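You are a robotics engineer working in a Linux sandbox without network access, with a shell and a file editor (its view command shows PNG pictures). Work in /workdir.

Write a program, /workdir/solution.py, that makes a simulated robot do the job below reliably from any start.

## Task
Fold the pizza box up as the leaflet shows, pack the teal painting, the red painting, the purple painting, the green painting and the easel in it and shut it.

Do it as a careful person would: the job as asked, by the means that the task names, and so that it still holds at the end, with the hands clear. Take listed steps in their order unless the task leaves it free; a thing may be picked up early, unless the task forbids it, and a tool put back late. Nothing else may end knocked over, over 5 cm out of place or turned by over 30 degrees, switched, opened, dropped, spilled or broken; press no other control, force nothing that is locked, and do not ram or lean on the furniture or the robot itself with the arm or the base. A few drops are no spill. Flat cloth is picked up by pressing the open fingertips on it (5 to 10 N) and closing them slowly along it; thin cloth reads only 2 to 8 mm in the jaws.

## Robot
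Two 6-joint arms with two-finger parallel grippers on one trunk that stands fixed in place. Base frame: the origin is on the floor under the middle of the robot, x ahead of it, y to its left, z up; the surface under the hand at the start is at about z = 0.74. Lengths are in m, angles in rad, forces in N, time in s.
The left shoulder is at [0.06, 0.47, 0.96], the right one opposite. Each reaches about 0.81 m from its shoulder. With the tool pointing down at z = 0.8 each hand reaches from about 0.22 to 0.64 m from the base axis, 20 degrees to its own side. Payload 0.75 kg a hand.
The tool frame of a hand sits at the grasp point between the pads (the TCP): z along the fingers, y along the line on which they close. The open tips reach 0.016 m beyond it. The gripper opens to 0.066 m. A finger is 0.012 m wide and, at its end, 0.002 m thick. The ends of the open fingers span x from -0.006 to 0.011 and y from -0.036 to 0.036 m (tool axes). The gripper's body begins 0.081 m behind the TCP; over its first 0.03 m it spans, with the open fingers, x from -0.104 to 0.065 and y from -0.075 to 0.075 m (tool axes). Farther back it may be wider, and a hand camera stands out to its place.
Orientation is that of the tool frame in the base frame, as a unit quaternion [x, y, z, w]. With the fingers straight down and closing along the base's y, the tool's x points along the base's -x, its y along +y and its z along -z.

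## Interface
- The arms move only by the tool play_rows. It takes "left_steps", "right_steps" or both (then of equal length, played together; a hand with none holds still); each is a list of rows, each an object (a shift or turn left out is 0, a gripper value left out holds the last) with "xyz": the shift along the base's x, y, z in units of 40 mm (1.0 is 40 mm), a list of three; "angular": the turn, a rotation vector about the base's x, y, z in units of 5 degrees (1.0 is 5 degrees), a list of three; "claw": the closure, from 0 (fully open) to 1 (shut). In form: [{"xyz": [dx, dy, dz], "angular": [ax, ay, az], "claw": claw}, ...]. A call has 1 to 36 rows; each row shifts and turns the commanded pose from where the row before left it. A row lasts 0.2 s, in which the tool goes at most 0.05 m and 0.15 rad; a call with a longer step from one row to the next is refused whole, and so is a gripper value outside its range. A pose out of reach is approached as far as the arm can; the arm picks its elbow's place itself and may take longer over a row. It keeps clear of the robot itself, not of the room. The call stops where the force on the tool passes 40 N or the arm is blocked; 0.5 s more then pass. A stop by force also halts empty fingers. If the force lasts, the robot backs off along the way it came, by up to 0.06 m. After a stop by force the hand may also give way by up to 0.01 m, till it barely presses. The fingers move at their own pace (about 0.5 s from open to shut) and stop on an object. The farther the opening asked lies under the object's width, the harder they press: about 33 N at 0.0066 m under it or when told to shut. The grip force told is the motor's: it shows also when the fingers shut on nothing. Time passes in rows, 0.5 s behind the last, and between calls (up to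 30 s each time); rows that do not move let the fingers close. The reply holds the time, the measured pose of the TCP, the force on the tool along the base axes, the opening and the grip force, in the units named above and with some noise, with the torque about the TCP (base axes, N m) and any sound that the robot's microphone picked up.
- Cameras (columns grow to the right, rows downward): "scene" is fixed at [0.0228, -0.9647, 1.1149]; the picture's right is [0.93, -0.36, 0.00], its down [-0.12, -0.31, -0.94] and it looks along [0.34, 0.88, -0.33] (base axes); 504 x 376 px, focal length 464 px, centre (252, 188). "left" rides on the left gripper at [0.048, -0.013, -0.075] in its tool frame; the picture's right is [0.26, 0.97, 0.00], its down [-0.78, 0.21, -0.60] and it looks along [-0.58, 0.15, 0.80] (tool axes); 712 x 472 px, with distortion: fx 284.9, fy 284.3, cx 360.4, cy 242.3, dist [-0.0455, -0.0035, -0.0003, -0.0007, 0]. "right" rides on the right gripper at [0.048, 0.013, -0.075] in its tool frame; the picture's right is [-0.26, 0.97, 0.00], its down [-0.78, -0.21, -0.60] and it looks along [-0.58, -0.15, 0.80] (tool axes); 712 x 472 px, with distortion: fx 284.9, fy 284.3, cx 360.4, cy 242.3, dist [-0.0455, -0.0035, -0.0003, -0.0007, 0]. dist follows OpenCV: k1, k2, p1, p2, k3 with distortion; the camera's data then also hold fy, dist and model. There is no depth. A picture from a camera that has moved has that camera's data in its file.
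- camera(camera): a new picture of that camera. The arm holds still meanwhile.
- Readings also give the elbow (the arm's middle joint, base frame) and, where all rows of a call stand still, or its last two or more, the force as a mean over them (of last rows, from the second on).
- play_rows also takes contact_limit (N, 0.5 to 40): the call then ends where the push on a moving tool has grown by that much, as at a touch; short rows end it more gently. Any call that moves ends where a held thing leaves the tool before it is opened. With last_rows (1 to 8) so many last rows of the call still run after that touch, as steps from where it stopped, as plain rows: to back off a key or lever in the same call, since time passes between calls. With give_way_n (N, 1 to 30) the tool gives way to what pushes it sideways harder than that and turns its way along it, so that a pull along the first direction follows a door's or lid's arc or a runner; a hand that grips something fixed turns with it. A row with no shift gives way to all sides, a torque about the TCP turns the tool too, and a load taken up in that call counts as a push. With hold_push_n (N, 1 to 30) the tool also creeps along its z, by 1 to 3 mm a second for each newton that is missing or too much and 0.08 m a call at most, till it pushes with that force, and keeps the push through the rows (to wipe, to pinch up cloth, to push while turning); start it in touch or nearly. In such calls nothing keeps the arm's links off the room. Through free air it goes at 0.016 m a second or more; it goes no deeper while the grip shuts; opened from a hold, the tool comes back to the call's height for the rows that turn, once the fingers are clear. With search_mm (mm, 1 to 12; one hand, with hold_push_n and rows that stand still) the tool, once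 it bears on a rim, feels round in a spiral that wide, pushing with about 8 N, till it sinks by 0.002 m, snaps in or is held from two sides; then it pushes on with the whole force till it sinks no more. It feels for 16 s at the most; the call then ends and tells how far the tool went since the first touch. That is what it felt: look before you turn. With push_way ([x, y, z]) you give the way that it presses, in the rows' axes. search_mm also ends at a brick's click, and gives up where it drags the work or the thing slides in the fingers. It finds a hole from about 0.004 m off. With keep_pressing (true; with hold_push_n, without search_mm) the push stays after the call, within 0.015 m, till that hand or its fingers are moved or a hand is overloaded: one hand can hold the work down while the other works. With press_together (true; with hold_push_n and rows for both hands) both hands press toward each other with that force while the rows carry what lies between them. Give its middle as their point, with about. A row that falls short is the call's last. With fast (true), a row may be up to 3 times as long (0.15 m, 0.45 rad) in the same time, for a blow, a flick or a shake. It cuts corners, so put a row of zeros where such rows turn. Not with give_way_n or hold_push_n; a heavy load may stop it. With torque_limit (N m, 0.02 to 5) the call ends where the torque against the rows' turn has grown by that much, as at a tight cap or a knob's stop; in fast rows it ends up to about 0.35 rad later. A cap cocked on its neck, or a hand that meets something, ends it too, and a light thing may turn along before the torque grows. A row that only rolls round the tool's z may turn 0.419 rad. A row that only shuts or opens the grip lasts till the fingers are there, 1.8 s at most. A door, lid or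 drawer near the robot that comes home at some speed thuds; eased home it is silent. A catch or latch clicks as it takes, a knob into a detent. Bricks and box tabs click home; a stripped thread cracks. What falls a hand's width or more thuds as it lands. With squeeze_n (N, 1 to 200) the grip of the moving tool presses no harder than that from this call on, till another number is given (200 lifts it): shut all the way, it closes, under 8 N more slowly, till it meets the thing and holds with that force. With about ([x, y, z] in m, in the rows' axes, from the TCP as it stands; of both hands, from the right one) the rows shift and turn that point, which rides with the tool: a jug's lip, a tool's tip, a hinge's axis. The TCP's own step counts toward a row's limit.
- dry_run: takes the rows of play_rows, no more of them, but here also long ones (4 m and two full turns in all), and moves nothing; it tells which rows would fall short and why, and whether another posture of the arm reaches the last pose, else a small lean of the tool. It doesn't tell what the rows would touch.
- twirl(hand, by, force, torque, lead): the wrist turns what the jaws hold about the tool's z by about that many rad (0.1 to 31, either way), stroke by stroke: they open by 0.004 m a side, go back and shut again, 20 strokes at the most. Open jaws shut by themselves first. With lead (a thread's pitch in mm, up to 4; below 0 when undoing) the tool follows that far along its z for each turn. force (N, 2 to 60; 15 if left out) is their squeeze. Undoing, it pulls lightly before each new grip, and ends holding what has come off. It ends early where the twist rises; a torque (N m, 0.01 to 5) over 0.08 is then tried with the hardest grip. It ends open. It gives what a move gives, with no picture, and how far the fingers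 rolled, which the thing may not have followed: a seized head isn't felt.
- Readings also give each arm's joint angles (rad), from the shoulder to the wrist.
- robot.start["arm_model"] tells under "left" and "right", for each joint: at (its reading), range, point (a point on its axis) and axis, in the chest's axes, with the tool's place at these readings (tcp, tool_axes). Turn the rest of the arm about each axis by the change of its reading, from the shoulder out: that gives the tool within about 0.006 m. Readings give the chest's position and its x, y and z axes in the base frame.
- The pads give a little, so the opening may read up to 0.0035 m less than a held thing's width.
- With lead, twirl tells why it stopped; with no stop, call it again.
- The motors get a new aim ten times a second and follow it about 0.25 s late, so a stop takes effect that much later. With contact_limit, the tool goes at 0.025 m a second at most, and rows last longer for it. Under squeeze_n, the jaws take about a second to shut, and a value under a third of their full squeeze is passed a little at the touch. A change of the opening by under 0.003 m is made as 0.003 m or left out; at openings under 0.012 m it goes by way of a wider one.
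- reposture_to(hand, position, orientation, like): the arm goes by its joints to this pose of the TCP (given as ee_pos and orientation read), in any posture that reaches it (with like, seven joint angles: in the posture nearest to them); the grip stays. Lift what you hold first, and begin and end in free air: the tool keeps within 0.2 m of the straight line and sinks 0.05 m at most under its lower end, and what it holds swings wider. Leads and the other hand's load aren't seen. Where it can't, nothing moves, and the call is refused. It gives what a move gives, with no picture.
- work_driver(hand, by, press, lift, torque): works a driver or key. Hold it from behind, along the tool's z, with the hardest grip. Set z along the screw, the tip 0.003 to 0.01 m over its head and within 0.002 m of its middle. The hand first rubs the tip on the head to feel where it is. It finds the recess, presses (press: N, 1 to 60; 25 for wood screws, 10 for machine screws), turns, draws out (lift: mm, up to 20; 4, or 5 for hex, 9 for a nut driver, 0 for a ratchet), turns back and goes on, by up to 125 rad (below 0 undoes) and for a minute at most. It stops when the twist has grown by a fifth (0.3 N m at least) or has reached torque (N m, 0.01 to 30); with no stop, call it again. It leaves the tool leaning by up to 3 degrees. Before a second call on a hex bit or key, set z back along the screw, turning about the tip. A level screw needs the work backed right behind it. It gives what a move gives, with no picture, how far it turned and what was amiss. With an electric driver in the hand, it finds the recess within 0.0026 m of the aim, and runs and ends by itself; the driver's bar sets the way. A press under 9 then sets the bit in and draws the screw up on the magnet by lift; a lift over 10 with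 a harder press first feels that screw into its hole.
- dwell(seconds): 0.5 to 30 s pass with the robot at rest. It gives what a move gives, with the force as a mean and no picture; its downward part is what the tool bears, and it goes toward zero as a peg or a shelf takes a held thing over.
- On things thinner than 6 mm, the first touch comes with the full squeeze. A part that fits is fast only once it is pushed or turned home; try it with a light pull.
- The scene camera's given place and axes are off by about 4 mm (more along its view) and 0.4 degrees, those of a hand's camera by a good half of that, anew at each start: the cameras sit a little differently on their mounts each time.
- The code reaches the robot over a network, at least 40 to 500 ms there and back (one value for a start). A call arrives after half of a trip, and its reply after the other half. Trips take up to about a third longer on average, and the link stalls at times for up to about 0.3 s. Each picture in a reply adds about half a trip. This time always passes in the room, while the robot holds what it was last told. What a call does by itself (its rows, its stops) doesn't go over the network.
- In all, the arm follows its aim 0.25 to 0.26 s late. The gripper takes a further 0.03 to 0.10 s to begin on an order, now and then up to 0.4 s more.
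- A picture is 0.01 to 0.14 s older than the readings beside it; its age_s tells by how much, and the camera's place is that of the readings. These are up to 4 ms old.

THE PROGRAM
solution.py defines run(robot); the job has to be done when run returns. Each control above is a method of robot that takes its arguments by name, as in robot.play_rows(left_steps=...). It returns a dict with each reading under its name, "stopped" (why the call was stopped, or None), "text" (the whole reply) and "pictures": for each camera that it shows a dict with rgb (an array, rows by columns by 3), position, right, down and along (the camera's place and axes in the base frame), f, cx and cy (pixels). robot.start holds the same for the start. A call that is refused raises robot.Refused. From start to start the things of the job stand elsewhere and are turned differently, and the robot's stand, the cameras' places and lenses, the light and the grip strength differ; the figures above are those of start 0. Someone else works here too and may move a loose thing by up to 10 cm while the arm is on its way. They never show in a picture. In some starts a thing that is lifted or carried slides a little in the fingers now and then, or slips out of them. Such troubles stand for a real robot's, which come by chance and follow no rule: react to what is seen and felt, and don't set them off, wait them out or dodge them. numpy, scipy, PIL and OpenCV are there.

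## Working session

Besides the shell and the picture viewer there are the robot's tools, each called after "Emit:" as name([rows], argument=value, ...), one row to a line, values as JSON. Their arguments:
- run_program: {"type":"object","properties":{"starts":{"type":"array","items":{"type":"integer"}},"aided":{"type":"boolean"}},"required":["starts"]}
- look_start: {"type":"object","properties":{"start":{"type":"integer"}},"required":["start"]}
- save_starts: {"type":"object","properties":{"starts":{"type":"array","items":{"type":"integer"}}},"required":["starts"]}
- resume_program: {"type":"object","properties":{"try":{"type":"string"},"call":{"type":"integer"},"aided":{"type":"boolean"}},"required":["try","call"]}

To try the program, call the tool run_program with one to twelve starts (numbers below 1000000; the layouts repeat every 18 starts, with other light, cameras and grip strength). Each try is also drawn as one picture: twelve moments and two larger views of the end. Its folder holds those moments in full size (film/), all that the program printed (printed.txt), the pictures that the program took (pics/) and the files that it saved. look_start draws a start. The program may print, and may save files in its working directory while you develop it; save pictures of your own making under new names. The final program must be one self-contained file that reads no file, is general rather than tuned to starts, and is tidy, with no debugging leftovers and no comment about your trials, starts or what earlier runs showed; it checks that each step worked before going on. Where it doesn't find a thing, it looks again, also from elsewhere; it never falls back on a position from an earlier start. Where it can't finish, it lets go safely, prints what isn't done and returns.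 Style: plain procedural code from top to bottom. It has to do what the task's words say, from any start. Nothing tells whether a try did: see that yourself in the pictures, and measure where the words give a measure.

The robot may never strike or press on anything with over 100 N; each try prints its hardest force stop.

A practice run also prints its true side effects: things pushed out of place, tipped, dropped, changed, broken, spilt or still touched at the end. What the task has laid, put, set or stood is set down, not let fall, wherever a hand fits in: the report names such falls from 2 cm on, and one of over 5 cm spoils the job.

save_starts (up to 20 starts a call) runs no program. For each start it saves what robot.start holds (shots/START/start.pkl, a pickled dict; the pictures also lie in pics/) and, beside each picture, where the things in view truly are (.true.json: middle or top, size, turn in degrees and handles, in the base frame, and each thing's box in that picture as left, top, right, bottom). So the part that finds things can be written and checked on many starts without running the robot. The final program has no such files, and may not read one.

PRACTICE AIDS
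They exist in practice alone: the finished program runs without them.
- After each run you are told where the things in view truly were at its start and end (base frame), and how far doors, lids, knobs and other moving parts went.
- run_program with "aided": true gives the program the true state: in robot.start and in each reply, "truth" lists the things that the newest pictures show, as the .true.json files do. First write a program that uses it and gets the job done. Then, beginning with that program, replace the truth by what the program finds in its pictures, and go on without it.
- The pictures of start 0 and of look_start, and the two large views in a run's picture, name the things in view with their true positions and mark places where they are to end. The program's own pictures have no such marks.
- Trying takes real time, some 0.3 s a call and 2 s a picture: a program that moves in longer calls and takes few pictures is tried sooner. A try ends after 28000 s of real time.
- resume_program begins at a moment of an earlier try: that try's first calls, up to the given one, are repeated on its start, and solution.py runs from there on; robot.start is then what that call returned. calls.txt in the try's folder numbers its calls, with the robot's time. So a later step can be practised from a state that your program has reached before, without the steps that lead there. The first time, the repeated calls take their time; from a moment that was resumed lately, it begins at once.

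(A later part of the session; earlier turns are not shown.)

```bash
cd /workdir; cat src/e_fold.py src/g_lid.py
```

```text
# ---------------------------------------------------------------- folding flaps

WIDTHS = {"side": 0.0482, "wing": 0.0392, "flap": 0.0407, "front": 0.0481, "top": 0.0067, "inner": 0.0463}


def ray(angle):
    return np.array([np.cos(np.radians(angle)), np.sin(np.radians(angle))])


def edge_of(job, name):
    """Distance and angle, seen from a flap's crease, of the edge by which the flap is lifted."""
    names = {"top": ("top", "inner"), "front": ("front", "top")}.get(name, (name,))
    angles = np.cumsum([job.folds[part] for part in names])
    edge = sum(WIDTHS[part.split()[-1]] * ray(angle) for part, angle in zip(names, angles))
    return np.linalg.norm(edge), np.degrees(np.arctan2(edge[1], edge[0]))


def crease_frame(job, name, along):
    """At a point of a crease (along: mm in the flat blank): the point on the card's inner face, the direction
    out toward the panel as if it were not folded, and the parent's inner normal."""
    panel = PANELS[name]
    rot, shift = panel_frames(job.place, job.folds)[panel.parent]
    point = panel.pivot + np.abs(panel.axis) * along / 1000 + [0, 0, CARD / 2]
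    return rot @ point + shift, rot @ np.cross(EZ, panel.axis), rot[:, 2]


def across(out, up, lean, sign, pitch=0.0, skew=0.0):
    """Tool rotation with the jaws closing along out (the tool's y times sign), the hand leaning inward by lean
    and along the crease by pitch. skew turns the low corner of the outer fingertip inward."""
    rot = deg(up, -skew * sign * np.sign(pitch)) @ np.column_stack([np.cross(sign * out, -up), sign * out, -up])
    return deg(np.cross(out, up), lean) @ rot @ deg(EY, pitch)


def tip_lever(rot, finger, opening):
    """From the TCP to the inner edge of a fingertip (finger: +1 or -1 along the tool's y), where that is lowest."""
    return rot @ [0.004 - 0.005 * np.clip(rot[2, 0] / 0.1, -1, 1), finger * opening / 2, TIP]


def by_finger(point, rot, finger, opening, force=np.zeros(3)):
    """The pose that puts a fingertip at a point, where it pushes with a force."""
    lever = tip_lever(rot, finger, opening)
    return pose(point - lever, rot, opening, np.r_[force, np.cross(lever, force)])


def bend_for(rest):
    """How far a crease has to be bent to come to rest at an angle."""
    return rest / 0.66 + 11


def jaw_for(width, inset, angle, lean):
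    """The opening at which the outer finger holds a flap at an angle, the inner one standing inset from the crease."""
    angle, lean = np.radians([angle, lean])
    edge = np.array([inset + width * np.cos(angle) + CARD / 2 * np.sin(angle),
                     width * np.sin(angle) - CARD / 2 * (1 + np.cos(angle))])
    by_edge = edge @ [np.cos(lean), np.sin(lean)] - 0.087 * max(edge @ [-np.sin(lean), np.cos(lean)], 0)
    if angle - lean < 1:
        return by_edge
    return max(by_edge, (CARD / 2 * (1 + np.cos(angle)) + inset * np.sin(angle)) / np.sin(angle - lean))


def stance(job, name, along, inset, hold):
    """Where the right hand's inner fingertip stands on a flap's parent, the outer one being beyond the flap."""
    crease, out, up = crease_frame(job, name, along)
    return SimpleNamespace(tip=crease - inset * out, out=out, up=up, hold=hold, trim=0.0, drag=0.0, lean=0.0)


def at(stand, lean, opening, press=0.0, push=0.0, height=0.0, roll=0):
    """The pose in a stance; the hand presses down and pushes inward with the given forces. roll: the lean's trend."""
    force = -(min(press - roll * stand.drag, press + 3, 24) + stand.trim * min(press / 10, 1)) * stand.up - push * stand.out
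    height += 0.002 * np.sin(np.radians(max(lean, 0)))     # the fingertip rolls onto its back edge
    return by_finger(stand.tip + height * stand.up, across(stand.out, stand.up, lean, *stand.hold, 4), -stand.hold[0],
                     opening, force)


def anchor(job, stand):
    """Moves the stance to where the inner fingertip has come to stand, and notes the hand's lean."""
    arm = job.arms["right"]
    pos, rot = true_pose(arm)
    slip = pos + tip_lever(rot, -stand.hold[0], arm.opening) - stand.tip
    stand.tip = stand.tip + slip - (slip @ stand.up) * stand.up
    stand.lean = np.degrees(np.arctan2(rot[:, 2] @ stand.out, -rot[:, 2] @ stand.up))


def trim(job, stand, press):
    """Corrects the downward force of a roll by the reading, which has to stay clear of the robot's force stop."""
    force = job.arms["right"].force
    wanted = min(press - stand.drag, np.sqrt(max(28 ** 2 - force[:2] @ force[:2], 300)))
    stand.trim = np.clip(stand.trim + (0.4 if wanted > force[2] else 0.8) * (wanted - force[2]), -14, 10)


def best_hold(job, paths_for, pitches=(0, -10, 10, -20, 20, -30, 30), other=None):
    """The way round of the jaws and the least pitch of the hand that leave the right arm room, and that room."""
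    options = []
    for pitch in pitches:
        for sign in (1, -1):
            room = ease_of(job.arms["right"], paths_for((sign, pitch)), other)
            options.append((min(room, 0.12) - abs(pitch) / 300 + room / 100, (sign, pitch), room))
        if max(options)[2] > 0.12:
            break
    return max(options)[1:]


def with_jaws(path, opening=None, less=0.0):
    """The same poses with another jaw command."""
    return [pose(p.pos, p.rot, max(p.opening - less, 0) if opening is None else opening, p.wrench) for p in path]


def late_jaws(path):
    """The jaws answer sooner than the arm, so they get their commands a row later."""
    return [pose(p.pos, p.rot, q.opening, p.wrench) for p, q in zip(path + path[-1:], path[:1] + path)]


def press_down(job, stand, lean, opening, press, clear):
    """Sets the inner fingertip on the parent."""
    above, ways = at(stand, lean, opening, height=0.005), [at(stand, lean, opening, height=h) for h in (clear, clear / 2)]
    for way in ways:
        way.pos += min(clear / 6, 0.008) * stand.out
    move(job, "right", *ways, above, step=0.01)
    settle(job, "right", above)
    move(job, "right", at(stand, lean, opening), *[at(stand, lean, opening, press)] * 2, step=0.004, free=False)
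    stand.drag = friction_at(job.arms["right"], stand.tip, at(stand, 5, opening), at(stand, 20, opening))[2]


def let_go(job, stand, lean, opening, clear):
    """Lets a flap spring back while the inner fingertip still holds the box down, and lifts the hand off."""
    arm = job.arms["right"]
    for _ in range(2):
        press = 6 if job.reply["stopped"] else 15
        anchor(job, stand)
        start = at(stand, stand.lean, min(arm.opening + 0.003, JAW), press, roll=-1)
        path = [start] + between(start, at(stand, lean, opening, press - 2, roll=-1), 0.0025)
        if play(job, {"right": late_jaws(path + between(path[-1], at(stand, lean, opening), 0.005))}, free=False):
            break
    pos, rot = true_pose(arm)
    move(job, "right", pose(pos + 0.003 * EZ, rot, arm.opening), pose(pos + clear * unit(EZ - rot[:, 2]), rot, arm.opening),
         step=0.012, squeeze_n=200)


def span_of(width, inset, angle, lean):
    """The opening, and the flap's angle, after a roll to lean if the flap's edge does not slip on the finger."""
    lean, rise = np.radians(lean), width * np.sin(np.radians(angle))
    bend = np.arcsin(min((rise + inset * np.sin(lean)) / width, 0.93))
    return inset * np.cos(lean) + width * np.cos(bend), np.degrees(bend + lean)


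def pry_stroke(job, name, along, hold, stages):
    """Lifts a flap that lies flat, or nearly: the outer fingertip takes its edge along by friction.
    stages: (lean, squeeze) of the parts of the roll. Returns how far the flap was bent."""
    arm, (width, angle), lean, press, push = job.arms["right"], edge_of(job, name), -3.0, 24, 4
    stand = stance(job, name, along, JAW - 0.004 - width * np.cos(np.radians(angle)), hold)
    press_down(job, stand, lean, JAW, 8, width * np.sin(np.radians(angle)) + 0.012)
    stand.tip = stand.tip - 0.003 * stand.out
    play(job, {"right": with_jaws([at(stand, lean, JAW - 0.005, 8, 3)] * 4, JAW - 0.007)}, free=False, squeeze_n=8)
    anchor(job, stand)
    for share in (0.6, 0.85, 1):
        play(job, {"right": with_jaws([at(stand, lean, arm.opening, share * press, share * push)] * 2, JAW - 0.007)}, free=False)
        stand.trim -= max(arm.force[2] - share * press - 1, 0)
    inset, bent = arm.opening - width * np.cos(np.radians(angle)), angle
    for end, squeeze in stages:
        path = [at(stand, k, span_of(width, inset, angle, k + 3)[0], press, push, roll=min((k + 3) / 2, 1))
                for k in np.r_[lean, lean, np.arange(lean, end, 1.0 if end < 15 else 1.4), end, end, end]]
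        done = play(job, {"right": with_jaws(path, less=0.014)}, free=False, squeeze_n=squeeze)
        if end > 20: say2(job, "roll %d" % end)
        if not done or arm.opening < path[-1].opening - 0.011:
            say2(job, "slip %d" % end)
            break
        trim(job, stand, 28)
        lean, bent = end, span_of(width, arm.opening - width * np.cos(np.radians(angle)), angle, end + 3)[1]
    else:
        path = [at(stand, k, arm.opening, 16, 2, roll=-1) for k in np.linspace(lean, lean / 3, 6)]
        play(job, {"right": with_jaws(path, arm.opening - 0.004)}, free=False, squeeze_n=6)
    let_go(job, stand, lean / 3, JAW, 0.045)
    return bent


def lift_stroke(job, name, along, hold):
    """One fingertip presses on the parent, the other finger lies against the flap's edge, and the hand rolls inward."""
    arm, (width, angle), lean, press = job.arms["right"], edge_of(job, name), 40, 18
    rise, inset = width * np.sin(np.radians(angle)), min(JAW - 0.005 - jaw_for(width, 0, angle, 0), 0.024)
    opening = min(jaw_for(width, inset, angle, 0) + 0.005, JAW)
    stand = stance(job, name, along, inset, hold)
    press_down(job, stand, -1, opening, press - 3, rise + 0.012)
    play(job, {"right": with_jaws([at(stand, -1, opening - 0.004, press, 2)] * 5, opening - 0.012)}, free=False, squeeze_n=6)
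    inset = arm.opening - width * np.cos(np.radians(angle))
    path = [at(stand, k, span_of(width, inset, angle, k)[0], press, 3, roll=np.clip(k / 2, 0, 1))
            for k in np.r_[-1, np.arange(0, lean + 1, 2.5)]]
    path = [pose(p.pos, p.rot, p.opening - np.interp(index, [5, 12], [0.006, 0.003]), p.wrench) for index, p in enumerate(path)]
    play(job, {"right": path}, free=False, squeeze_n=10)
    say2(job, "lift %.0f" % (path[-1].opening * 1e3))
    let_go(job, stand, lean - 15, min(max(inset + width + 0.002, arm.opening + 0.004), JAW), 0.05)


def hook_stroke(job, name, along, hold, goal, wait=0):
    """With one fingertip on the parent, the other pulls the standing flap over to the goal angle."""
    (width, angle), lean, press = edge_of(job, name), 42, 18
    inset = min(JAW - 0.005 - jaw_for(width, 0, angle, 0), width + 0.002)
    opening = min(jaw_for(width, inset, angle, 0) + 0.005, JAW)
    stand = stance(job, name, along, inset, hold)
    press_down(job, stand, 0, opening, press, width + 0.012)
    stages = [(lean * min(1.3 * t, 1), angle + t * (goal - angle), t < 0.8) for t in np.linspace(0, 1, 25)[1:]]
    path = [at(stand, k, min(jaw_for(width, inset, bent, k), opening), press, roll=roll) for k, bent, roll in stages]
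    play(job, {"right": late_jaws(path)}, free=False)
    while wait > 0:
        take_reply(job, job.robot.dwell(seconds=min(wait, 30)))
        wait -= 30
    say2(job, "hook %.0f op %.1f" % (goal, path[-1].opening * 1e3))
    let_go(job, stand, 15, min(jaw_for(width, inset, 68, 15), JAW), 0.06)


def roll_hold(job, name, along, inset, lean, opening, **options):
    """best_hold for a stroke that rolls the hand to a lean."""
    def trial(hold):
        stand = stance(job, name, along, inset, hold)
        return [at(stand, 0, JAW, height=0.08), at(stand, -4, JAW), at(stand, lean, opening)]

    return best_hold(job, trial, **options)


def next_stroke(job, name, along, tries, goal):
    """The hold and the stroke that suit the angle at which a flap rests. tries: strokes that did not move it."""
    (width, angle), firm = edge_of(job, name), 0.55 / edge_of(job, name)[0] * (1, 1.2, 0.85, 1.35)[tries % 4]
    if angle < 3.5:
        for count in (5, 4):
            stages = ((0.5, 0.75 * firm), (7, firm), (14, firm), (22, 0.88 * firm), (31, 0.7 * firm))[:count]
            hold, room = roll_hold(job, name, along, 0.062 - width, stages[-1][0], 0.056, pitches=(0,))
            if room > 0:
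                break
        return hold, room, lambda: pry_stroke(job, name, along, hold, stages)
    if angle < 18:
        hold, room = roll_hold(job, name, along, 0.062 - width, 32, 0.054)
        stages = (2, 0.6 * firm), (11, 0.8 * firm), (21, 0.7 * firm), (32, 0.55 * firm)
        return hold, room, lambda: pry_stroke(job, name, along, hold, stages)
    if angle < 42:
        hold, room = roll_hold(job, name, along, 0.02, 40, 0.045)
        return hold, room, lambda: lift_stroke(job, name, along, hold)
    hold, room = roll_hold(job, name, along, width - 0.005, 42, 0.02)
    return hold, room, lambda: hook_stroke(job, name, along, hold, goal, 4)


def raise_flap(job, name, along, target):
    """Lifts a flap in strokes, and over-bends it, until it rests at the target angle."""
    goal, last, tries = bend_for(target) + 12, -9, 0
    for _ in range(12):
        swing(job, "right", at(stance(job, name, along, 0.012, next_stroke(job, name, along, 0, goal)[0]), 0, JAW, height=0.09))
        locate(job, "right", name)
        angle = edge_of(job, name)[1]
        if angle > target - 4:
            return
        tries = tries + 1 if angle < last + 2 else 0
        if tries > 1: raise Failed("no progress")
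        goal += min(target - angle, 4) / 0.66 if last >= 42 else 0
        last = angle
        hold, room, stroke = next_stroke(job, name, along, tries, goal)
        print("--", name, hold, round(room, 2))
        if room < 0:
            raise Failed("the %s is out of reach" % name)
        swing(job, "right", at(stance(job, name, along, 0.012, hold), 0, JAW, height=0.09))
        stroke()
    raise Failed("the %s did not stay up" % name)


def on_panel(job, name, along, angle, reach, hold, opening, press=0.0):
    """The pose with the jaws on either face of a flap at an angle, the fingertips reach from the crease."""
    crease, out, up = crease_frame(job, name, along)
    rot = across(out, up, angle - 90, *hold)
    radial = reach * (np.cos(np.radians(angle)) * out + np.sin(np.radians(angle)) * up)
    lever = rot @ [0.004, 0, TIP]
    return pose(crease - up * CARD / 2 + radial - lever, rot, opening, np.r_[-press * EZ, np.cross(lever - radial, -press * EZ)])


def moved(job, place):
    """The job as it would be with the box at another place."""
    return SimpleNamespace(**{**vars(job), "place": np.array(place, float)})


def carry_box(job, name, along, place):
    """Takes the box by a standing flap and slides it to a place (x, y, yaw)."""
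    width, angle = edge_of(job, name)[0], np.clip(job.folds[name], 75, 95)
    stops = [moved(job, job.place + t * (place - job.place)) for t in np.linspace(0, 1, 5)]

    def grip(stop, hold, opening, reach=width - 0.02):
        return on_panel(stop, name, along, angle, reach, hold, opening)

    hold, room = best_hold(job, lambda hold: [grip(job, hold, 0, width + 0.02)] + [grip(stop, hold, 0) for stop in stops])
    swing(job, "right", grip(job, hold, 0.045, width + 0.03))
    move(job, "right", grip(job, hold, 0.045), step=0.012)
    play(job, {"right": [grip(job, hold, 0.0)] * 4}, free=False, squeeze_n=25)
    move(job, "right", *[grip(stop, hold, 0.0) for stop in stops[1:]], step=0.01, free=False)
    move(job, "right", grip(stops[-1], hold, 0.04), grip(stops[-1], hold, 0.04, width + 0.03), step=0.01)
    job.place = np.array(place, float)


def leaning(arm, tip, tilt, opening=0.0, force=np.zeros(3), heading=None):
    """A pose with the shut fingertips at a point and the hand tilted back toward its shoulder."""
    away = tip - arm.points[1]
    heading = np.degrees(np.arctan2(away[1], away[0])) if heading is None else heading
    return by_finger(tip, deg(EZ, heading) @ deg(EY, -tilt) @ DOWN, 0, opening, force)


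def hold_down(job, hand, tip, press, tilt, heading=None):
    """Presses the box to the table with the shut fingertips."""
    def point(height, force=0):
        return leaning(job.arms[hand], tip + height * EZ, tilt, force=-force * EZ, heading=heading)

    swing(job, hand, point(0.08))
    move(job, hand, point(0.005), step=0.012)
    move(job, hand, point(0), point(0, press), step=0.004, free=False)
    say2(job, "hold tilt %d" % tilt, hand)


def lift_off(job, hand, height=0.08):
    arm = job.arms[hand]
    pos, rot = true_pose(arm)
    move(job, hand, pose(pos + 0.002 * EZ, rot, arm.opening), pose(pos + height * EZ, rot, arm.opening), step=0.012)


def on_ear(job, name, angle, sign, opening, depth):
    """The pose with the jaws on either face of an ear at an angle, the fingertips depth below its upper edge.
    The hand is upright, and so draws the side wall upright."""
    side, end = (1 if "far" in name else -1), (1 if "front" in name else -1)
    rot, angle = box_frame(job.place)[0], np.radians(angle)
    radial = rot @ [-side * np.sin(angle), end * np.cos(angle), 0]
    tip = in_box(job, side * 97.5, end * 88.2, 47.8) + 0.031 * radial - depth * EZ
    return by_finger(tip, np.column_stack([-sign * radial, sign * np.cross(EZ, radial), -EZ]), 0, opening)


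def fold_ear(job, name, goal):
    """Takes an ear by its faces and turns it in to the goal angle, and back to where it will rest."""
    arm, start, other = job.arms["right"], job.folds[name], balls_of(job.arms["left"], true_joints(job.arms["left"]))
    room, sign = max((ease_of(arm, [on_ear(job, name, start, sign, 0, -0.04)] + [
        on_ear(job, name, angle, sign, 0, 0.016) for angle in np.linspace(start, goal, 5)], other), sign) for sign in (1, -1))
    if room < 0:
        raise Failed("the %s is out of reach" % name)
    swing(job, "right", on_ear(job, name, start, sign, 0.05, -0.04))
    move(job, "right", on_ear(job, name, start, sign, 0.05, 0.016), step=0.012)
    play(job, {"right": [on_ear(job, name, start, sign, 0.0, 0.016)] * 4}, free=False, squeeze_n=25)
    say2(job, "pinch %d %.2f" % (sign, room))
    play(job, {"right": [on_ear(job, name, angle, sign, 0.0, 0.016) for angle in np.r_[np.arange(start, goal, 5), goal, goal]]},
         free=False)
    take_reply(job, job.robot.dwell(seconds=3))
    say2(job, "turned")
    back = np.r_[np.arange(goal, 85, -6), 85]
    play(job, {"right": [on_ear(job, name, angle, sign, 0.0, 0.016) for angle in back]
               + [on_ear(job, name, 83, sign, 0.024, 0.016)] * 3}, free=False, squeeze_n=200)
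    move(job, "right", on_ear(job, name, 83, sign, 0.024, -0.04), step=0.012)
    say2(job, "off")


# ---------------------------------------------------------------- the lid

def on_lid(back, lid, reach, inside=0.0):
    """(y, z) in the box frame of a point of the lid, reach from its crease."""
    return mm(-91.5, 1.5) + 0.0481 * ray(180 - back) + reach * ray(180 - back - lid) + inside * ray(90 - back - lid)


def shared(angle):
    """How the back wall's crease and the lid's share a turn of the lid."""
    lid = max(min(angle / 3, 13), angle - 89)
    return angle - lid, lid


def lift_lid(job, end):
    """Pinches the lid's flap and lifts the lid, so that it stays far enough off the table to get behind it."""
    out, flap = -box_frame(job.place)[0][:, 1], job.folds["flap"]

    def grip(angle, hold, opening, reach=0.018):
        point = on_lid(*shared(angle), 0.174) + reach * ray(180 - angle - flap)
        return by_finger(in_box(job, 0, *(1000 * point)), across(out, EZ, flap - 90 + 0.95 * angle, *hold), 0, opening)

    start = job.folds["back"] + job.folds["lid"]
    hold, room = best_hold(job, lambda hold: [grip(start, hold, 0, 0.08)] + [grip(a, hold, 0) for a in np.linspace(start, end, 5)],
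                           other=balls_now(job, "left"))
    print(hold, room)
    swing(job, "right", grip(start, hold, 0.03, 0.08))
    move(job, "right", grip(start, hold, 0.03), step=0.012)
    play(job, {"right": [grip(start, hold, 0)] * 8}, free=False, squeeze_n=25)
    play(job, {"right": [grip(a, hold, 0) for a in np.arange(start + 2, end + 1, 2)]}, free=False)
    take_reply(job, job.robot.dwell(seconds=3))
    say2(job, "lifted")
    play(job, {"right": [grip(a, hold, 0) for a in np.arange(end, 29, -3)]}, free=False)
    play(job, {"right": [grip(30, hold, 0.04)] * 3}, free=False, squeeze_n=200)
    move(job, "right", grip(30, hold, 0.04, 0.08), step=0.012)


def behind_lid(job, angle, hold, along, back_off=0.02, push=2.0, opening=0.0, lean=None, folds=None):
    """The pose with the right hand's front fingertip on the lid's outer face, back_off from its end.
    While the lid is low, the lid's end rides on the finger's slope instead."""
    rot = box_frame(job.place)[0]
    lean = np.interp(angle, [64, 110, 160], [50, 22, 15]) if lean is None else lean
    tip = on_lid(*(folds or shared(angle)), 0.1755, -CARD / 2) - back_off * ray(min(180 - angle, 66 + lean)) - mm(2, 0)
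    return by_finger(in_box(job, along, *(1000 * tip)), across(-rot[:, 1], EZ, -lean, *hold), -hold[0], opening,
                     push * rot @ np.r_[0, ray(90 - angle)])


def get_behind_lid(job, hold, along):
    back = -box_frame(job.place)[0][:, 1]
    point = behind_lid(job, job.folds["back"] + job.folds["lid"], hold, along, push=0, folds=(job.folds["back"], job.folds["lid"]))
    swing(job, "right", pose(point.pos + 0.05 * back + 0.1 * EZ, point.rot, 0.0))
    move(job, "right", pose(point.pos + 0.035 * back, point.rot, 0.0), point, step=0.012)


def on_flap(job, along, angle, flap, reach, push, gap=0.0):
    """The pose with the front corner of the left hand's fingertips on the outer face of the lid's flap."""
    rot = box_frame(job.place)[0]
    tool = rot @ deg(EZ, -90) @ deg(EY, -45) @ DOWN
    normal = ray(90 - angle - flap)
    point = on_lid(87, angle - 87, 0.174) + reach * ray(180 - angle - flap) - (CARD / 2 + gap) * normal
    lever, force = tool @ [-0.002, 0, TIP], push * rot @ np.r_[0, normal]
    return pose(in_box(job, along, *(1000 * point)) - lever, tool, 0.0, np.r_[force, np.cross(lever, force)])
```

```bash
cd /workdir; cat src/dev.py dev/x32.py dev/x24.py dev/x26.py dev/x1.py
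```

```text
# ---------------------------------------------------------------- dev helpers
import pickle, base64, time
np.set_printoptions(suppress=True, precision=1, linewidth=220)
NAMES = {"front wall": "front", "wall top": "top", "inner wall": "inner", "back wall": "back", "lid": "lid", "lid flap": "flap"}
for _a, _b in (("left", "far"), ("right", "near")):
    for _c, _d in (("side", "side"), ("front ear", "front ear"), ("back ear", "back ear"), ("lid wing", "wing")):
        NAMES[_a + " " + _c] = _b + " " + _d
DEV = SimpleNamespace(stops=0, max_stops=1, calls=0, log=[], truth={}, fresh={}, views=[], job=None)

def note_truth(reply):
    if "truth" in reply:
        DEV.fresh = {t["name"]: t for t in reply["truth"]}
        DEV.truth.update(DEV.fresh)

def true_place():
    b = DEV.truth["pizza box"]
    return np.r_[b["centre"][:2], np.radians(b["yaw"] % 360 - 180)]

def true_folds():
    return {NAMES[n[10:]]: t["now"] for n, t in DEV.fresh.items() if "now" in t}

def tstr():
    if "pizza box" not in DEV.truth: return ""
    b = DEV.truth["pizza box"]
    sh = lambda n: "".join(w[0] for w in n.split()) if " " in n else n
    return "box %.0f %.0f %.0f yaw %.0f tilt %s | " % (*(np.array(b["centre"]) * 1e3), b["yaw"] % 360 - 180, b["tilt"]) + " ".join("%s=%.0f" % (sh(n), v) for n, v in sorted(true_folds().items()) if abs(v) > 0.5)

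def wrap(robot):
    def mk(name):
        def call(**kw):
            r = getattr(robot, name)(**kw)
            DEV.calls += 1
            note_truth(r)
            if r.get("stopped"):
                print("  STOP", DEV.calls, r["stopped"][:90]); DEV.stops += 1
                if DEV.stops > DEV.max_stops: raise SystemExit
            for line in r["text"].split("\n"):
                if name != "dry_run" and any(w in line.lower() for w in ("sound","hear","short","click","micro","thud","crack","snap")): print("  TXT", DEV.calls, line[:200])
            DEV.log.append((DEV.calls, name, {k: v for k, v in r.items() if k not in ("pictures", "text", "truth")},
                            {h: (a.command, a.side.copy(), a.lag.copy()) for h, a in DEV.job.arms.items()} if DEV.job else None))
            return r
        return call
    note_truth(robot.start)
    return SimpleNamespace(start=robot.start, Refused=robot.Refused, **{n: mk(n) for n in ("play_rows", "camera", "dwell", "dry_run", "reposture_to")})

def checkpoint(job, name):
    d = {k: v for k, v in vars(job).items() if k not in ("robot", "reply", "matches")}
    pickle.dump((d, DEV.calls, DEV.truth), open("ck_%s.pkl" % name, "wb"))
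    print("CHECKPOINT", name, "call", DEV.calls, "t %.0f" % job.reply["time_s"], tstr())

def restore(robot):
    d, DEV.calls, tr = pickle.loads(base64.b64decode(CK))
    DEV.truth = {**tr, **DEV.truth}
    job = SimpleNamespace(**d, robot=robot, matches=[])
    if "left_ee_pos" in robot.start: take_reply(job, robot.start)
    DEV.job = job
    for a in job.arms.values():
        if not hasattr(a, "anchor"): a.aim = a.anchor = None
    return job

DEV.cks = {}
def auto_ck(job):
    DEV.cks[DEV.calls] = pickle.dumps(({k: v for k, v in vars(job).items() if k not in ("robot", "reply", "matches", "views")}, DEV.calls, DEV.truth))
_play = play
def play(job, *a, **k):
    DEV.job = job
    r = _play(job, *a, **k); auto_ck(job)
    return r

def dump():
    pickle.dump(DEV.cks, open("cks.pkl", "wb"))
    pickle.dump(DEV.log, open("log.pkl", "wb"))
    pickle.dump(DEV.views, open("views.pkl", "wb"))

def tipbox(job, hand):
    p, r = true_pose(job.arms[hand]); R, t = box_frame(job.place)
    return R.T @ (p + TIP * r[:, 2] - t) * 1e3

def say(job, tag, hand="right"):
    a = job.arms[hand]
    print(DEV.calls, tag, "tip", tipbox(job, hand), "op %.1f" % (a.opening * 1e3), "F", box_frame(job.place)[0].T @ a.force, tstr())

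_look = look
def look(job, camera):
    v = _look(job, camera); auto_ck(job)
    DEV.views.append(dict(call=DEV.calls, camera=camera, rgb=v.rgb, lens=v.lens, dist=v.dist, pos=v.pos, rot=v.rot, truth=dict(DEV.truth), fresh=list(DEV.fresh),
                          place=getattr(job, "place", None), folds=dict(getattr(job, "folds", {})), hands={h: (*true_pose(a), a.opening) for h, a in job.arms.items()}))
    return v

def relocate_flat(job, h, target=(0,0,0)):
    v = look(job, h); m = match_blank(v, job.place, sure=True)
    def f(x):
        R, t = box_frame(x); return ((project(v, m.local @ R.T + t)[0] - m.target) * m.normals).sum(axis=1)
    job.place = least_squares(f, job.place, x_scale=[1, 1, 5]).x
def leanof(job,h,out,up):
    r=true_pose(job.arms[h])[1]; return np.degrees(np.arctan2(r[:,2]@out,-r[:,2]@up))
def tips(job,h):
    p, r = true_pose(job.arms[h]); R, t = box_frame(job.place); o=job.arms[h].opening
    return [R.T @ (p + r@[TIP_X,s*o/2,TIP] - t) * 1e3 for s in (-1,1)]
def say2(job,tag,h='right'):
    a=job.arms[h]; t=tips(job,h)
    print(DEV.calls, tag, t[0], t[1], "op %.1f gf %.1f" % (a.opening * 1e3, job.reply[h+'_finger_force']), "F", box_frame(job.place)[0].T @ a.force, tstr().replace('tilt 0 ',''))

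def run(robot):
    try: experiment(restore(wrap(robot)) if CK else make_job(wrap(robot)))
    except (Failed, SystemExit) as e: print("FAILED", e)
    finally: dump()

def true_state(job):
    folds = dict(job.folds); folds.update({NAMES[n[10:]]: t["now"] for n, t in DEV.truth.items() if "now" in t})
    seen = [("floor" if n == "pizza box" else NAMES[n[10:]], t["centre"]) for n, t in DEV.fresh.items() if n == "pizza box" or "now" in t]
    names = {n for n, _ in seen} | {"floor"}
    def whole(n): return n == "floor" or (n in names and whole(PANELS[n].parent))
    seen = [(n, c) for n, c in seen if whole(n)]
    def f(x):
        fr = panel_frames(x, folds)
        return np.r_[np.concatenate([(fr[n][0] @ np.r_[(PANELS[n].outline.min(0) + PANELS[n].outline.max(0)) / 2, 0.0015] + fr[n][1])[:2] - c[:2] for n, c in seen] + [[]]), (x - true_place()) * [0.3, 0.3, 0.03]]
    return least_squares(f, true_place()).x, folds
def set_gauge(job):
    job.gauge = true_state(job)[0], np.array(job.place)
def gauged(job):
    (t0, c0), (t, folds) = job.gauge, true_state(job)
    return np.r_[c0[:2] + turn(EZ, c0[2] - t0[2])[:2, :2] @ (t[:2] - t0[:2]), t[2] + c0[2] - t0[2]], folds
def locate(job, hand, *a, **k):
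    look(job, hand); job.place, job.folds = gauged(job); DEV.views[-1]["true"] = job.place, dict(job.folds); auto_ck(job)
def say2(job,tag,h='right'):
    a=job.arms[h]; p, r = true_pose(a); R, t = box_frame(gauged(job)[0])
    t=[R.T @ (p + r@[TIP_X,s*a.opening/2,TIP] - t) * 1e3 for s in (-1,1)]
    f=lambda v: " ".join("%.0f" % x for x in v[:2]) + " %.1f" % v[2]
    print(DEV.calls, tag, "[%s][%s] op%.0f gf%.0f F[%.0f %.0f %.0f]" % (f(t[0]), f(t[1]), a.opening * 1e3, job.reply[h+'_finger_force'], *(R.T @ a.force)), tstr().replace('tilt 0 ','').replace('box ',''))
TIP_X=0.004

def tstr():
    if "pizza box" not in DEV.truth: return ""
    b = DEV.truth["pizza box"]; f=dict.fromkeys(CREASES,0); f.update({NAMES[n[10:]]: t["now"] for n, t in DEV.truth.items() if "now" in t})
    return "%.0f %.0f y%.0f t%s | " % (*(np.array(b["centre"][:2]) * 1e3), b["yaw"] % 360 - 180, b["tilt"]) + " ".join(
        k + ",".join("%.0f" % f[n] for n in names) for k, names in (("s",("far side","near side")),("fe",("far front ear","near front ear")),("be",("far back ear","near back ear")),("F",("front","top","inner")),("w",("far wing","near wing","flap")),("L",("back","lid"))) if any(abs(f[n])>0.5 for n in names) and not (k in ("s","fe","F") and f["inner"]>85 and abs(f["top"]-90)<3))
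def raise_lid(job):
    hold_down(job,'left',in_box(job,-30,5,3),15,30)
    lift_lid(job,74); job.place, job.folds = gauged(job); say2(job,'released')
    a0=job.folds['back']+job.folds['lid']
    hold,room=best_hold(job,lambda h:[behind_lid(job,a,h,0) for a in np.linspace(a0,99,6)],other=balls_now(job,'left')); print(hold,room)
    get_behind_lid(job,hold,0)
    play(job,{'right':[behind_lid(job,k,hold,0) for k in np.arange(a0+2,100,2)]},free=False); say2(job,'99')
    take_reply(job,job.robot.dwell(seconds=3))
    play(job,{'right':[behind_lid(job,k,hold,0,push=0) for k in np.arange(98,30,-3)]},free=False); say2(job,'down')
    pos,rot=true_pose(job.arms['right']); move(job,'right',pose(pos-0.04*box_frame(job.place)[0][:,1]+0.03*EZ,rot,0))
    lift_off(job,'left',0.1); checkpoint(job,'raised')
def close(job):
    L=job.arms['left']; R=box_frame(job.place)[0]; XL=-15; X=15
    def anchor_pose(h,f=0): return leaning(L,in_box(job,XL,88,51)+h*EZ,45,force=-f*EZ,heading=np.degrees(job.place[2])-90)
    hold_down(job,'left',in_box(job,XL,88,51),18,45,np.degrees(job.place[2])-90)
    job.place, job.folds = gauged(job); a0=job.folds['back']+job.folds['lid']
    S=lambda k: np.interp(k,[85,130,148],[0.02,0.07,0.125]); O=lambda k: np.interp(k,[100,140],[0,0.063])
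    P=lambda k: 0.28/(0.1755-S(k)) if k>80 else 2
    def straddle(k,h,push=6): return behind_lid(job,k,h,X,0.125,push,0.063,43-(k-150)*0.55)
    hold,room=best_hold(job,lambda h:[behind_lid(job,a,h,X,S(a),0,O(a)) for a in np.linspace(a0,148,9)]+[straddle(150,h),straddle(172,h)],other=balls_now(job,'left')); print(hold,room)
    get_behind_lid(job,hold,X)
    for a,b in ((a0,100),(100,130),(130,148)):
        play(job,{'right':[behind_lid(job,k,hold,X,S(k),P(k),O(k)) for k in np.arange(a+1,b+0.1,1.5 if b<135 else 1)]},free=False); say2(job,'%d'%b)
    move(job,'right',straddle(150,hold),step=0.005,free=False); say2(job,'straddle')
    f0=job.folds['flap']; pre=on_flap(job,XL,150,f0,0.024,0,0.01)
    pos,rot=true_pose(L); move(job,'left',pose(pos+0.003*EZ,rot,0),pose(pos+0.01*EZ+0.04*R[:,1],rot,0),pose(pre.pos+0.03*R[:,1],pre.rot,0),pre,step=0.012); settle(job,'left',pre); say2(job,'pre','left')
    F=lambda f: np.clip((f-f0)/40,0,1)*10
    for a,b in ((f0-10,75),(75,90),(90,101)):
        play(job,{'left':[on_flap(job,XL,np.interp(f,[f0,101],[150,156]),f,0.024,F(f)) for f in np.r_[np.arange(a,b,2.5),b]]},free=False); say2(job,'f%d'%b,'left')
    for a,b in ((156,163),(163,169)):
        ks=np.arange(a+1,b+0.1,1)
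        play(job,{'left':[on_flap(job,XL,k,101,0.024,10) for k in ks],'right':[straddle(k-2,hold) for k in ks]},free=False); say2(job,'a%d'%b,'left')
    play(job,{'right':[straddle(k,hold,8) for k in np.arange(168,176)]},free=False); say2(job,'175')
    pos,rot=true_pose(L); move(job,'left',pose(pos+0.003*EZ+0.01*R[:,1],rot,0),pose(pos+0.01*EZ-0.06*rot[:,2],rot,0),step=0.008); say2(job,'left off')
    lift_off(job,'right',0.08); say2(job,'right off'); job.place=gauged(job)[0]
    hold_down(job,'right',in_box(job,0,55,57),12,10); say2(job,'pressed'); take_reply(job,job.robot.dwell(seconds=4))
    lift_off(job,'right',0.1); say2(job,'off'); take_reply(job,job.robot.dwell(seconds=20)); look(job,'right'); say2(job,'20s')
def experiment(job):
    DEV.max_stops=1; look(job,'scene')
    job.place, job.folds = gauged(job)
    carry_box(job,'far side',-20,np.array([0.385,-0.15,0.1])); locate(job,'right')
    for name,along in (('near wing',-225),('far wing',-225)):
        hold,room=roll_hold(job,name,along,0.04,42,0.01)
        swing(job,'right',at(stance(job,name,along,0.012,hold),0,JAW,height=0.09)); locate(job,'right')
        hook_stroke(job,name,along,hold,162,4)
    locate(job,'right'); checkpoint(job,'wings')
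    raise_lid(job); close(job)
def nudge(job, rot, along, point, way, force):
    """shut fingertips touch point (Y,z in m), pushing in direction way (deg)"""
    R = box_frame(job.place)[0]; n = R @ np.r_[0, ray(way)]
    lever = rot @ [0.004 + 0.006 * np.clip(n @ rot[:, 0] / 0.3, -1, 1), 0, TIP]
    return pose(in_box(job, along, *(1000 * point)) - lever, rot, 0.0, np.r_[force * n, np.cross(lever, force * n)])
def on_inner(front, top, inner, reach):
    a = np.cumsum([front, top, inner])
    return mm(91.5, 1.5) + WIDTHS["front"] * ray(a[0]) + WIDTHS["top"] * ray(a[1]) + reach * ray(a[2]) + CARD / 2 * ray(a[2] - 90)
def left_stroke(job):
    L, Rr = job.arms['left'], job.arms['right']; X=-60
    hold_down(job,'right',in_box(job,-35,-30,3),22,20)
    T0,I0=job.folds['top'],job.folds['inner']; T1,I1=T0*1.35+8,I0*1.3+7
    rot=leaning(L,in_box(job,X,90,0),40).rot
    def nose(f,t,i,depth): return on_inner(f,t,i,WIDTHS['inner'])-depth*ray(max(f+t+i,72))
    edge=on_inner(0,T0,I0,WIDTHS['inner']); print(edge*1e3)
    lift=[nudge(job,rot,X,nose(0,T0+k*(T1-T0),I0+k*(I1-I0),0.004)-[0.001+0.001*k,0],180,2) for k in (0,0.33,0.66,1)]
    lift+=[nudge(job,rot,X,nose(f,T1,I1,np.interp(f,[0,20,70],[0.004,0.008,0.02]))-[np.interp(f,[0,60],[0.002,0]),0],max(f+T1+I1+90,162),3) for f in np.arange(3,91,3)]
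    I2=I0*1.6+12
    over=[nudge(job,rot,X,on_inner(90,t,I2,0.026),min(90+t+I2+100,270),min(4+(t-T1)/2,9)) for t in np.r_[np.arange(T1,90,4),90]]
    over+=[nudge(job,rot,X,on_inner(90,90,i,0.026),270,11) for i in np.linspace(I2,max(I2,20),3)]
    start=[nudge(job,rot,X,np.array([edge[0]+d,z]),180,0) for d,z in ((0.03,0.07),(0.012,0.02),(0.006,max(edge[1]-0.004,0.009)))]
    print(ease_of(L,start+lift+over,balls_of(Rr,Rr.q)),ease_of(L,start+lift+over))
    swing(job,'left',start[0]); move(job,'left',*start[1:],step=0.012); settle(job,'left',start[-1]); say2(job,'start','left')
    for part in (lift[:6],lift[6:12],lift[12:20],lift[20:28],lift[28:],over[:5],over[5:10],over[10:]):
        play(job,{'left':part},free=False); say2(job,'p','left')
def straddle(job,X,hold,psi,lean,gap,press,height=0.0,reach=0.036):
    P=on_inner(90,90,psi-180,reach); stand=stance(job,'front',X,0,hold); stand.tip=in_box(job,X,*(1000*P))
    d=mm(93,50)-P; up=d@ray(lean+90)
    return at(stand,lean,max(d@ray(lean)-0.087*max(up,0),d[0]/ray(lean)[0])+gap,press,height=height)
def right_finish(job):
    L, Rr = job.arms['left'], job.arms['right']; X=45
    lift_off(job,'right',0.09); say2(job,'anchor off','left')
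    lb=balls_of(L,true_joints(L))
    opts=[(ease_of(Rr,[straddle(job,X,(s,p),190,-3,0.012,0,0.04),straddle(job,X,(s,p),215,3,0.003,0),straddle(job,X,(s,p),270,10,0,0)],lb),s,p) for s in (1,-1) for p in (0,-10,10)]; print(opts)
    hold=max(opts)[1:]
    move(job,'right',straddle(job,X,hold,190,-3,0.012,0,0.04)); move(job,'right',straddle(job,X,hold,190,-3,0.012,0,0.008),step=0.012); say2(job,'above')
    play(job,{'right':[straddle(job,X,hold,p,np.interp(p,[190,225],[-3,10]),np.interp(p,[190,210],[0.012,0.0]),min(p-185,8)) for p in np.r_[np.arange(190,216,3),215,215]]},free=False,squeeze_n=25); say2(job,'215')
    pos,rot=true_pose(L); move(job,'left',pose(pos+0.01*EZ,rot,0),pose(pos+0.02*EZ-0.06*rot[:,2],rot,0),step=0.012); say2(job,'left off')
    for a,b in ((215,235),(235,250),(250,262),(262,271)):
        play(job,{'right':[straddle(job,X,hold,p,np.interp(p,[190,225],[-3,10]),-0.002,8) for p in np.r_[np.arange(a,b,3),b,b]]},free=False); say2(job,'%d'%b)
    play(job,{'right':with_jaws([straddle(job,X,hold,270,10,0,8)]*5,0)},free=False,squeeze_n=200); say2(job,'shut')
    checkpoint(job,'shut')
def experiment(job):
    DEV.max_stops=1
    left_stroke(job); right_finish(job)
def experiment(job):
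    DEV.max_stops=1
    job.place, job.folds = gauged(job)
    L, Rr = job.arms['left'], job.arms['right']
    park(job,'left')
    tip=in_box(job,0,85.5,52)
    R=box_frame(job.place)[0]
    rot=R@DOWN
    rot=deg(R[:,1],-15)@R@deg(EZ,90)@DOWN
    def point(h,f=0): return by_finger(tip+h*EZ,rot,0,0.0,-f*EZ)
    print(ease_of(Rr,[point(0.03),point(0)]))
    swing(job,'right',point(0.04)); move(job,'right',point(0.006),step=0.012); settle(job,'right',point(0.006)); say2(job,'above')
    for f in (4,10,16,22,28,32):
        move(job,'right',point(0,f),step=0.004,free=False); say2(job,'f%d'%f)
    take_reply(job,job.robot.dwell(seconds=4)); say2(job,'dw'); print(job.reply['text'])
    lift_off(job,'right',0.04); say2(job,'off')

def run(robot):
    job = make_job(wrap(robot)); t0=time.time()
    survey(job)
    print('place',job.place*1e3,true_place()*1e3,[ (m.count,round(m.share,2)) for _,m in job.matches],time.time()-t0)
    print(np.degrees(job.arms['right'].flaw[:8])*10,job.arms['right'].flaw[8:]*1e3)
    park(job,'right')
    for x, y, distance, heading, pitch, roll in ((0,100,0.3,-60,10,0),(0,120,0.24,-100,20,0),(0,120,0.22,-20,10,-25),(0,130,0.22,-70,35,0),(0,150,0.24,-130,10,20),(0,150,0.22,20,0,-30)):
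        print(calibrate_from(job,'left',viewpoint(in_box(job,x,y,0),distance,heading,pitch,roll=roll)))
    print(np.degrees(job.arms['left'].flaw[:8])*10,job.arms['left'].flaw[8:]*1e3)
    park(job,'left')
    checkpoint(job,'cal')
    rng=np.random.default_rng(0)
    swing(job,'right',pose([0.38,-0.2,0.86],DOWN))
    for k in range(12):
        pt=pose(np.array([0.38,-0.2,0.86])+rng.normal(size=3)*[0.03,0.003][k%2],from_vec(rng.normal(size=3)*0.2)@DOWN) if k%2==0 else pose(pt.pos+rng.normal(size=3)*0.003,pt.rot)
        move(job,'right',pt); e=true_pose(job.arms['right'])[0]-pt.pos; c=DEV.calls
        settle(job,'right',pt); print(e*1e3,(true_pose(job.arms['right'])[0]-pt.pos)*1e3,DEV.calls-c)
    # gripper portraits
    swing(job,'right',pose([0.36,-0.08,0.88],DOWN,0.066))
    swing(job,'left',viewpoint(np.array([0.36,-0.08,0.95]),0.27,-90,62,opening=0.066))
    for hd,op in((0,0.066),(90,0.066),(90,0.0),(180-20,0.0),(-90,0.03)):
        swing(job,'right',pose([0.36,-0.08,0.88],deg(EZ,hd)@DOWN,op)); look(job,'left'); look(job,'right')
    dump()
```

```bash
cd /workdir; cut -c1-170 runs/070_start16/printed.txt; ls runs/070_start16 runs/070_start16/film
```

```text
610 hook 162 op 14.8 [-53 -226 2.7][-62 -226 11.1] op13 gf0 F[-11 -2 25] 387 -148 y6 t0 | be82,83 w81,162,54
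621 hook 162 op 14.8 [64 -228 12.2][54 -229 3.1] op14 gf0 F[8 -1 18] 386 -148 y6 t0 | be82,83 w159,95,54
CHECKPOINT wings call 624 t 1786 384 -149 y6 t0 | be82,83 w93,95,54
627 hold tilt 30 [-27 -0 7.0][-27 -0 7.0] op0 gf26 F[-2 5 17] 383 -148 y6 t0 | be82,83 w93,95,54
(-1, 0) 0.5
633 lifted [1 -153 225.0][1 -151 224.0] op2 gf34 F[-6 -5 -2] 383 -148 y6 t0 | be82,87 w93,95,50 L61,14
636 released [1 -316 181.3][1 -276 186.6] op40 gf0 F[1 1 -6] 383 -147 y6 t0 | be82,84 w93,95,54 L24,2
(-1, 0) 0.45234139773229154
640 99 [-0 -70 203.4][-0 -70 203.4] op0 gf26 F[-7 -3 -1] 383 -147 y6 t0 | be82,90 w93,95,54 L88,12
642 down [-1 -279 93.3][-1 -279 93.3] op0 gf26 F[-6 3 3] 383 -147 y6 t0 | be82,85 w93,95,54 L38,3
CHECKPOINT raised call 644 t 1854 383 -147 y6 t0 | be82,85 w93,95,54 L38,3
647 hold tilt 45 [-15 85 55.5][-15 85 55.5] op0 gf26 F[2 -6 18] 383 -147 y6 t0 | be82,85 w93,95,54 L38,3
(-1, 0) 0.5
651 100 [14 -72 187.7][14 -72 187.7] op0 gf26 F[-7 -3 0] 383 -147 y6 t0 | be82,85 w93,95,54 L38,10
652 130 [16 -69 119.5][16 -26 135.1] op46 gf0 F[0 -1 5] 383 -146 y6 t0 | be82,85 w93,95,54 L38,39
653 148 [14 -108 61.1][13 -49 79.0] op62 gf0 F[1 1 7] 383 -146 y6 t0 | be90,85 w93,95,54 L90,57
654 straddle [15 -95 33.8][14 -50 75.4] op62 gf1 F[-0 0 5] 383 -146 y6 t0 | be90,85 w93,95,54 L90,60
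657 pre [-14 87 132.7][-14 87 132.7] op0 gf26 F[5 -7 -4] 383 -146 y6 t0 | be90,90 w93,95,54 L90,60
658 f75 [-13 85 109.1][-13 85 109.1] op0 gf26 F[-4 9 3] 382 -148 y6 t0 | be90,90 w93,95,68 L90,65
659 f90 [-14 81 104.3][-14 81 104.3] op0 gf26 F[-3 9 6] 382 -148 y7 t0 | be89,89 w93,95,71 L85,71
660 f101 [-13 76 104.2][-13 76 104.2] op0 gf26 F[-5 12 4] 383 -149 y7 t0 | be89,89 w93,95,87 L84,71
661 a163 [-12 83 87.3][-12 83 87.3] op0 gf26 F[-1 7 3] 385 -155 y7 t0 | be89,89 w93,95,75 L86,78
662 a169 [-11 81 74.7][-11 81 74.7] op0 gf26 F[-0 2 4] 384 -155 y7 t0 | be89,89 w93,95,55 L88,84
663 175 [12 -96 22.5][13 -42 52.6] op62 gf2 F[-4 -5 11] 382 -153 y7 t0 | be90,90 w93,95,34 L90,86
664 left off [11 -96 22.6][13 -42 52.6] op62 gf1 F[-4 -4 10] 382 -153 y7 t0 | be90,90 w92,95,33 L91,87
665 right off [10 -120 101.4][12 -67 131.2] op61 gf0 F[1 1 -6] 379 -128 y8 t0 | be88,90 w92,94,42 L63,58
668 hold tilt 10 [8 64 53.0][8 64 53.0] op0 gf23 F[4 6 9] 366 -135 y6 t0 | be88,90 w92,94,-15 L63,92
668 pressed [8 64 53.0][8 64 53.0] op0 gf23 F[4 6 9] 366 -135 y6 t0 | be88,90 w92,94,-15 L63,92
670 off [7 67 149.5][7 67 149.5] op0 gf23 F[3 2 -6] 365 -135 y6 t0 | be88,90 w92,94,-3 L63,75
672 20s [8 68 155.3][8 68 155.3] op0 gf23 F[3 4 -3] 365 -135 y6 t0 | be88,90 w92,94,-3 L63,74
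runs/070_start16:
calls.txt
ck_raised.pkl
ck_wings.pkl
cks.pkl
film
film.png
log.pkl
pics
printed.txt
solution.py
views.pkl

runs/070_start16/film:
00_0s.png
01_67s.png
02_114s.png
03_185s.png
04_288s.png
05_409s.png
06_703s.png
07_951s.png
08_1173s.png
09_1444s.png
10_1688s.png
11_1953s.png
```

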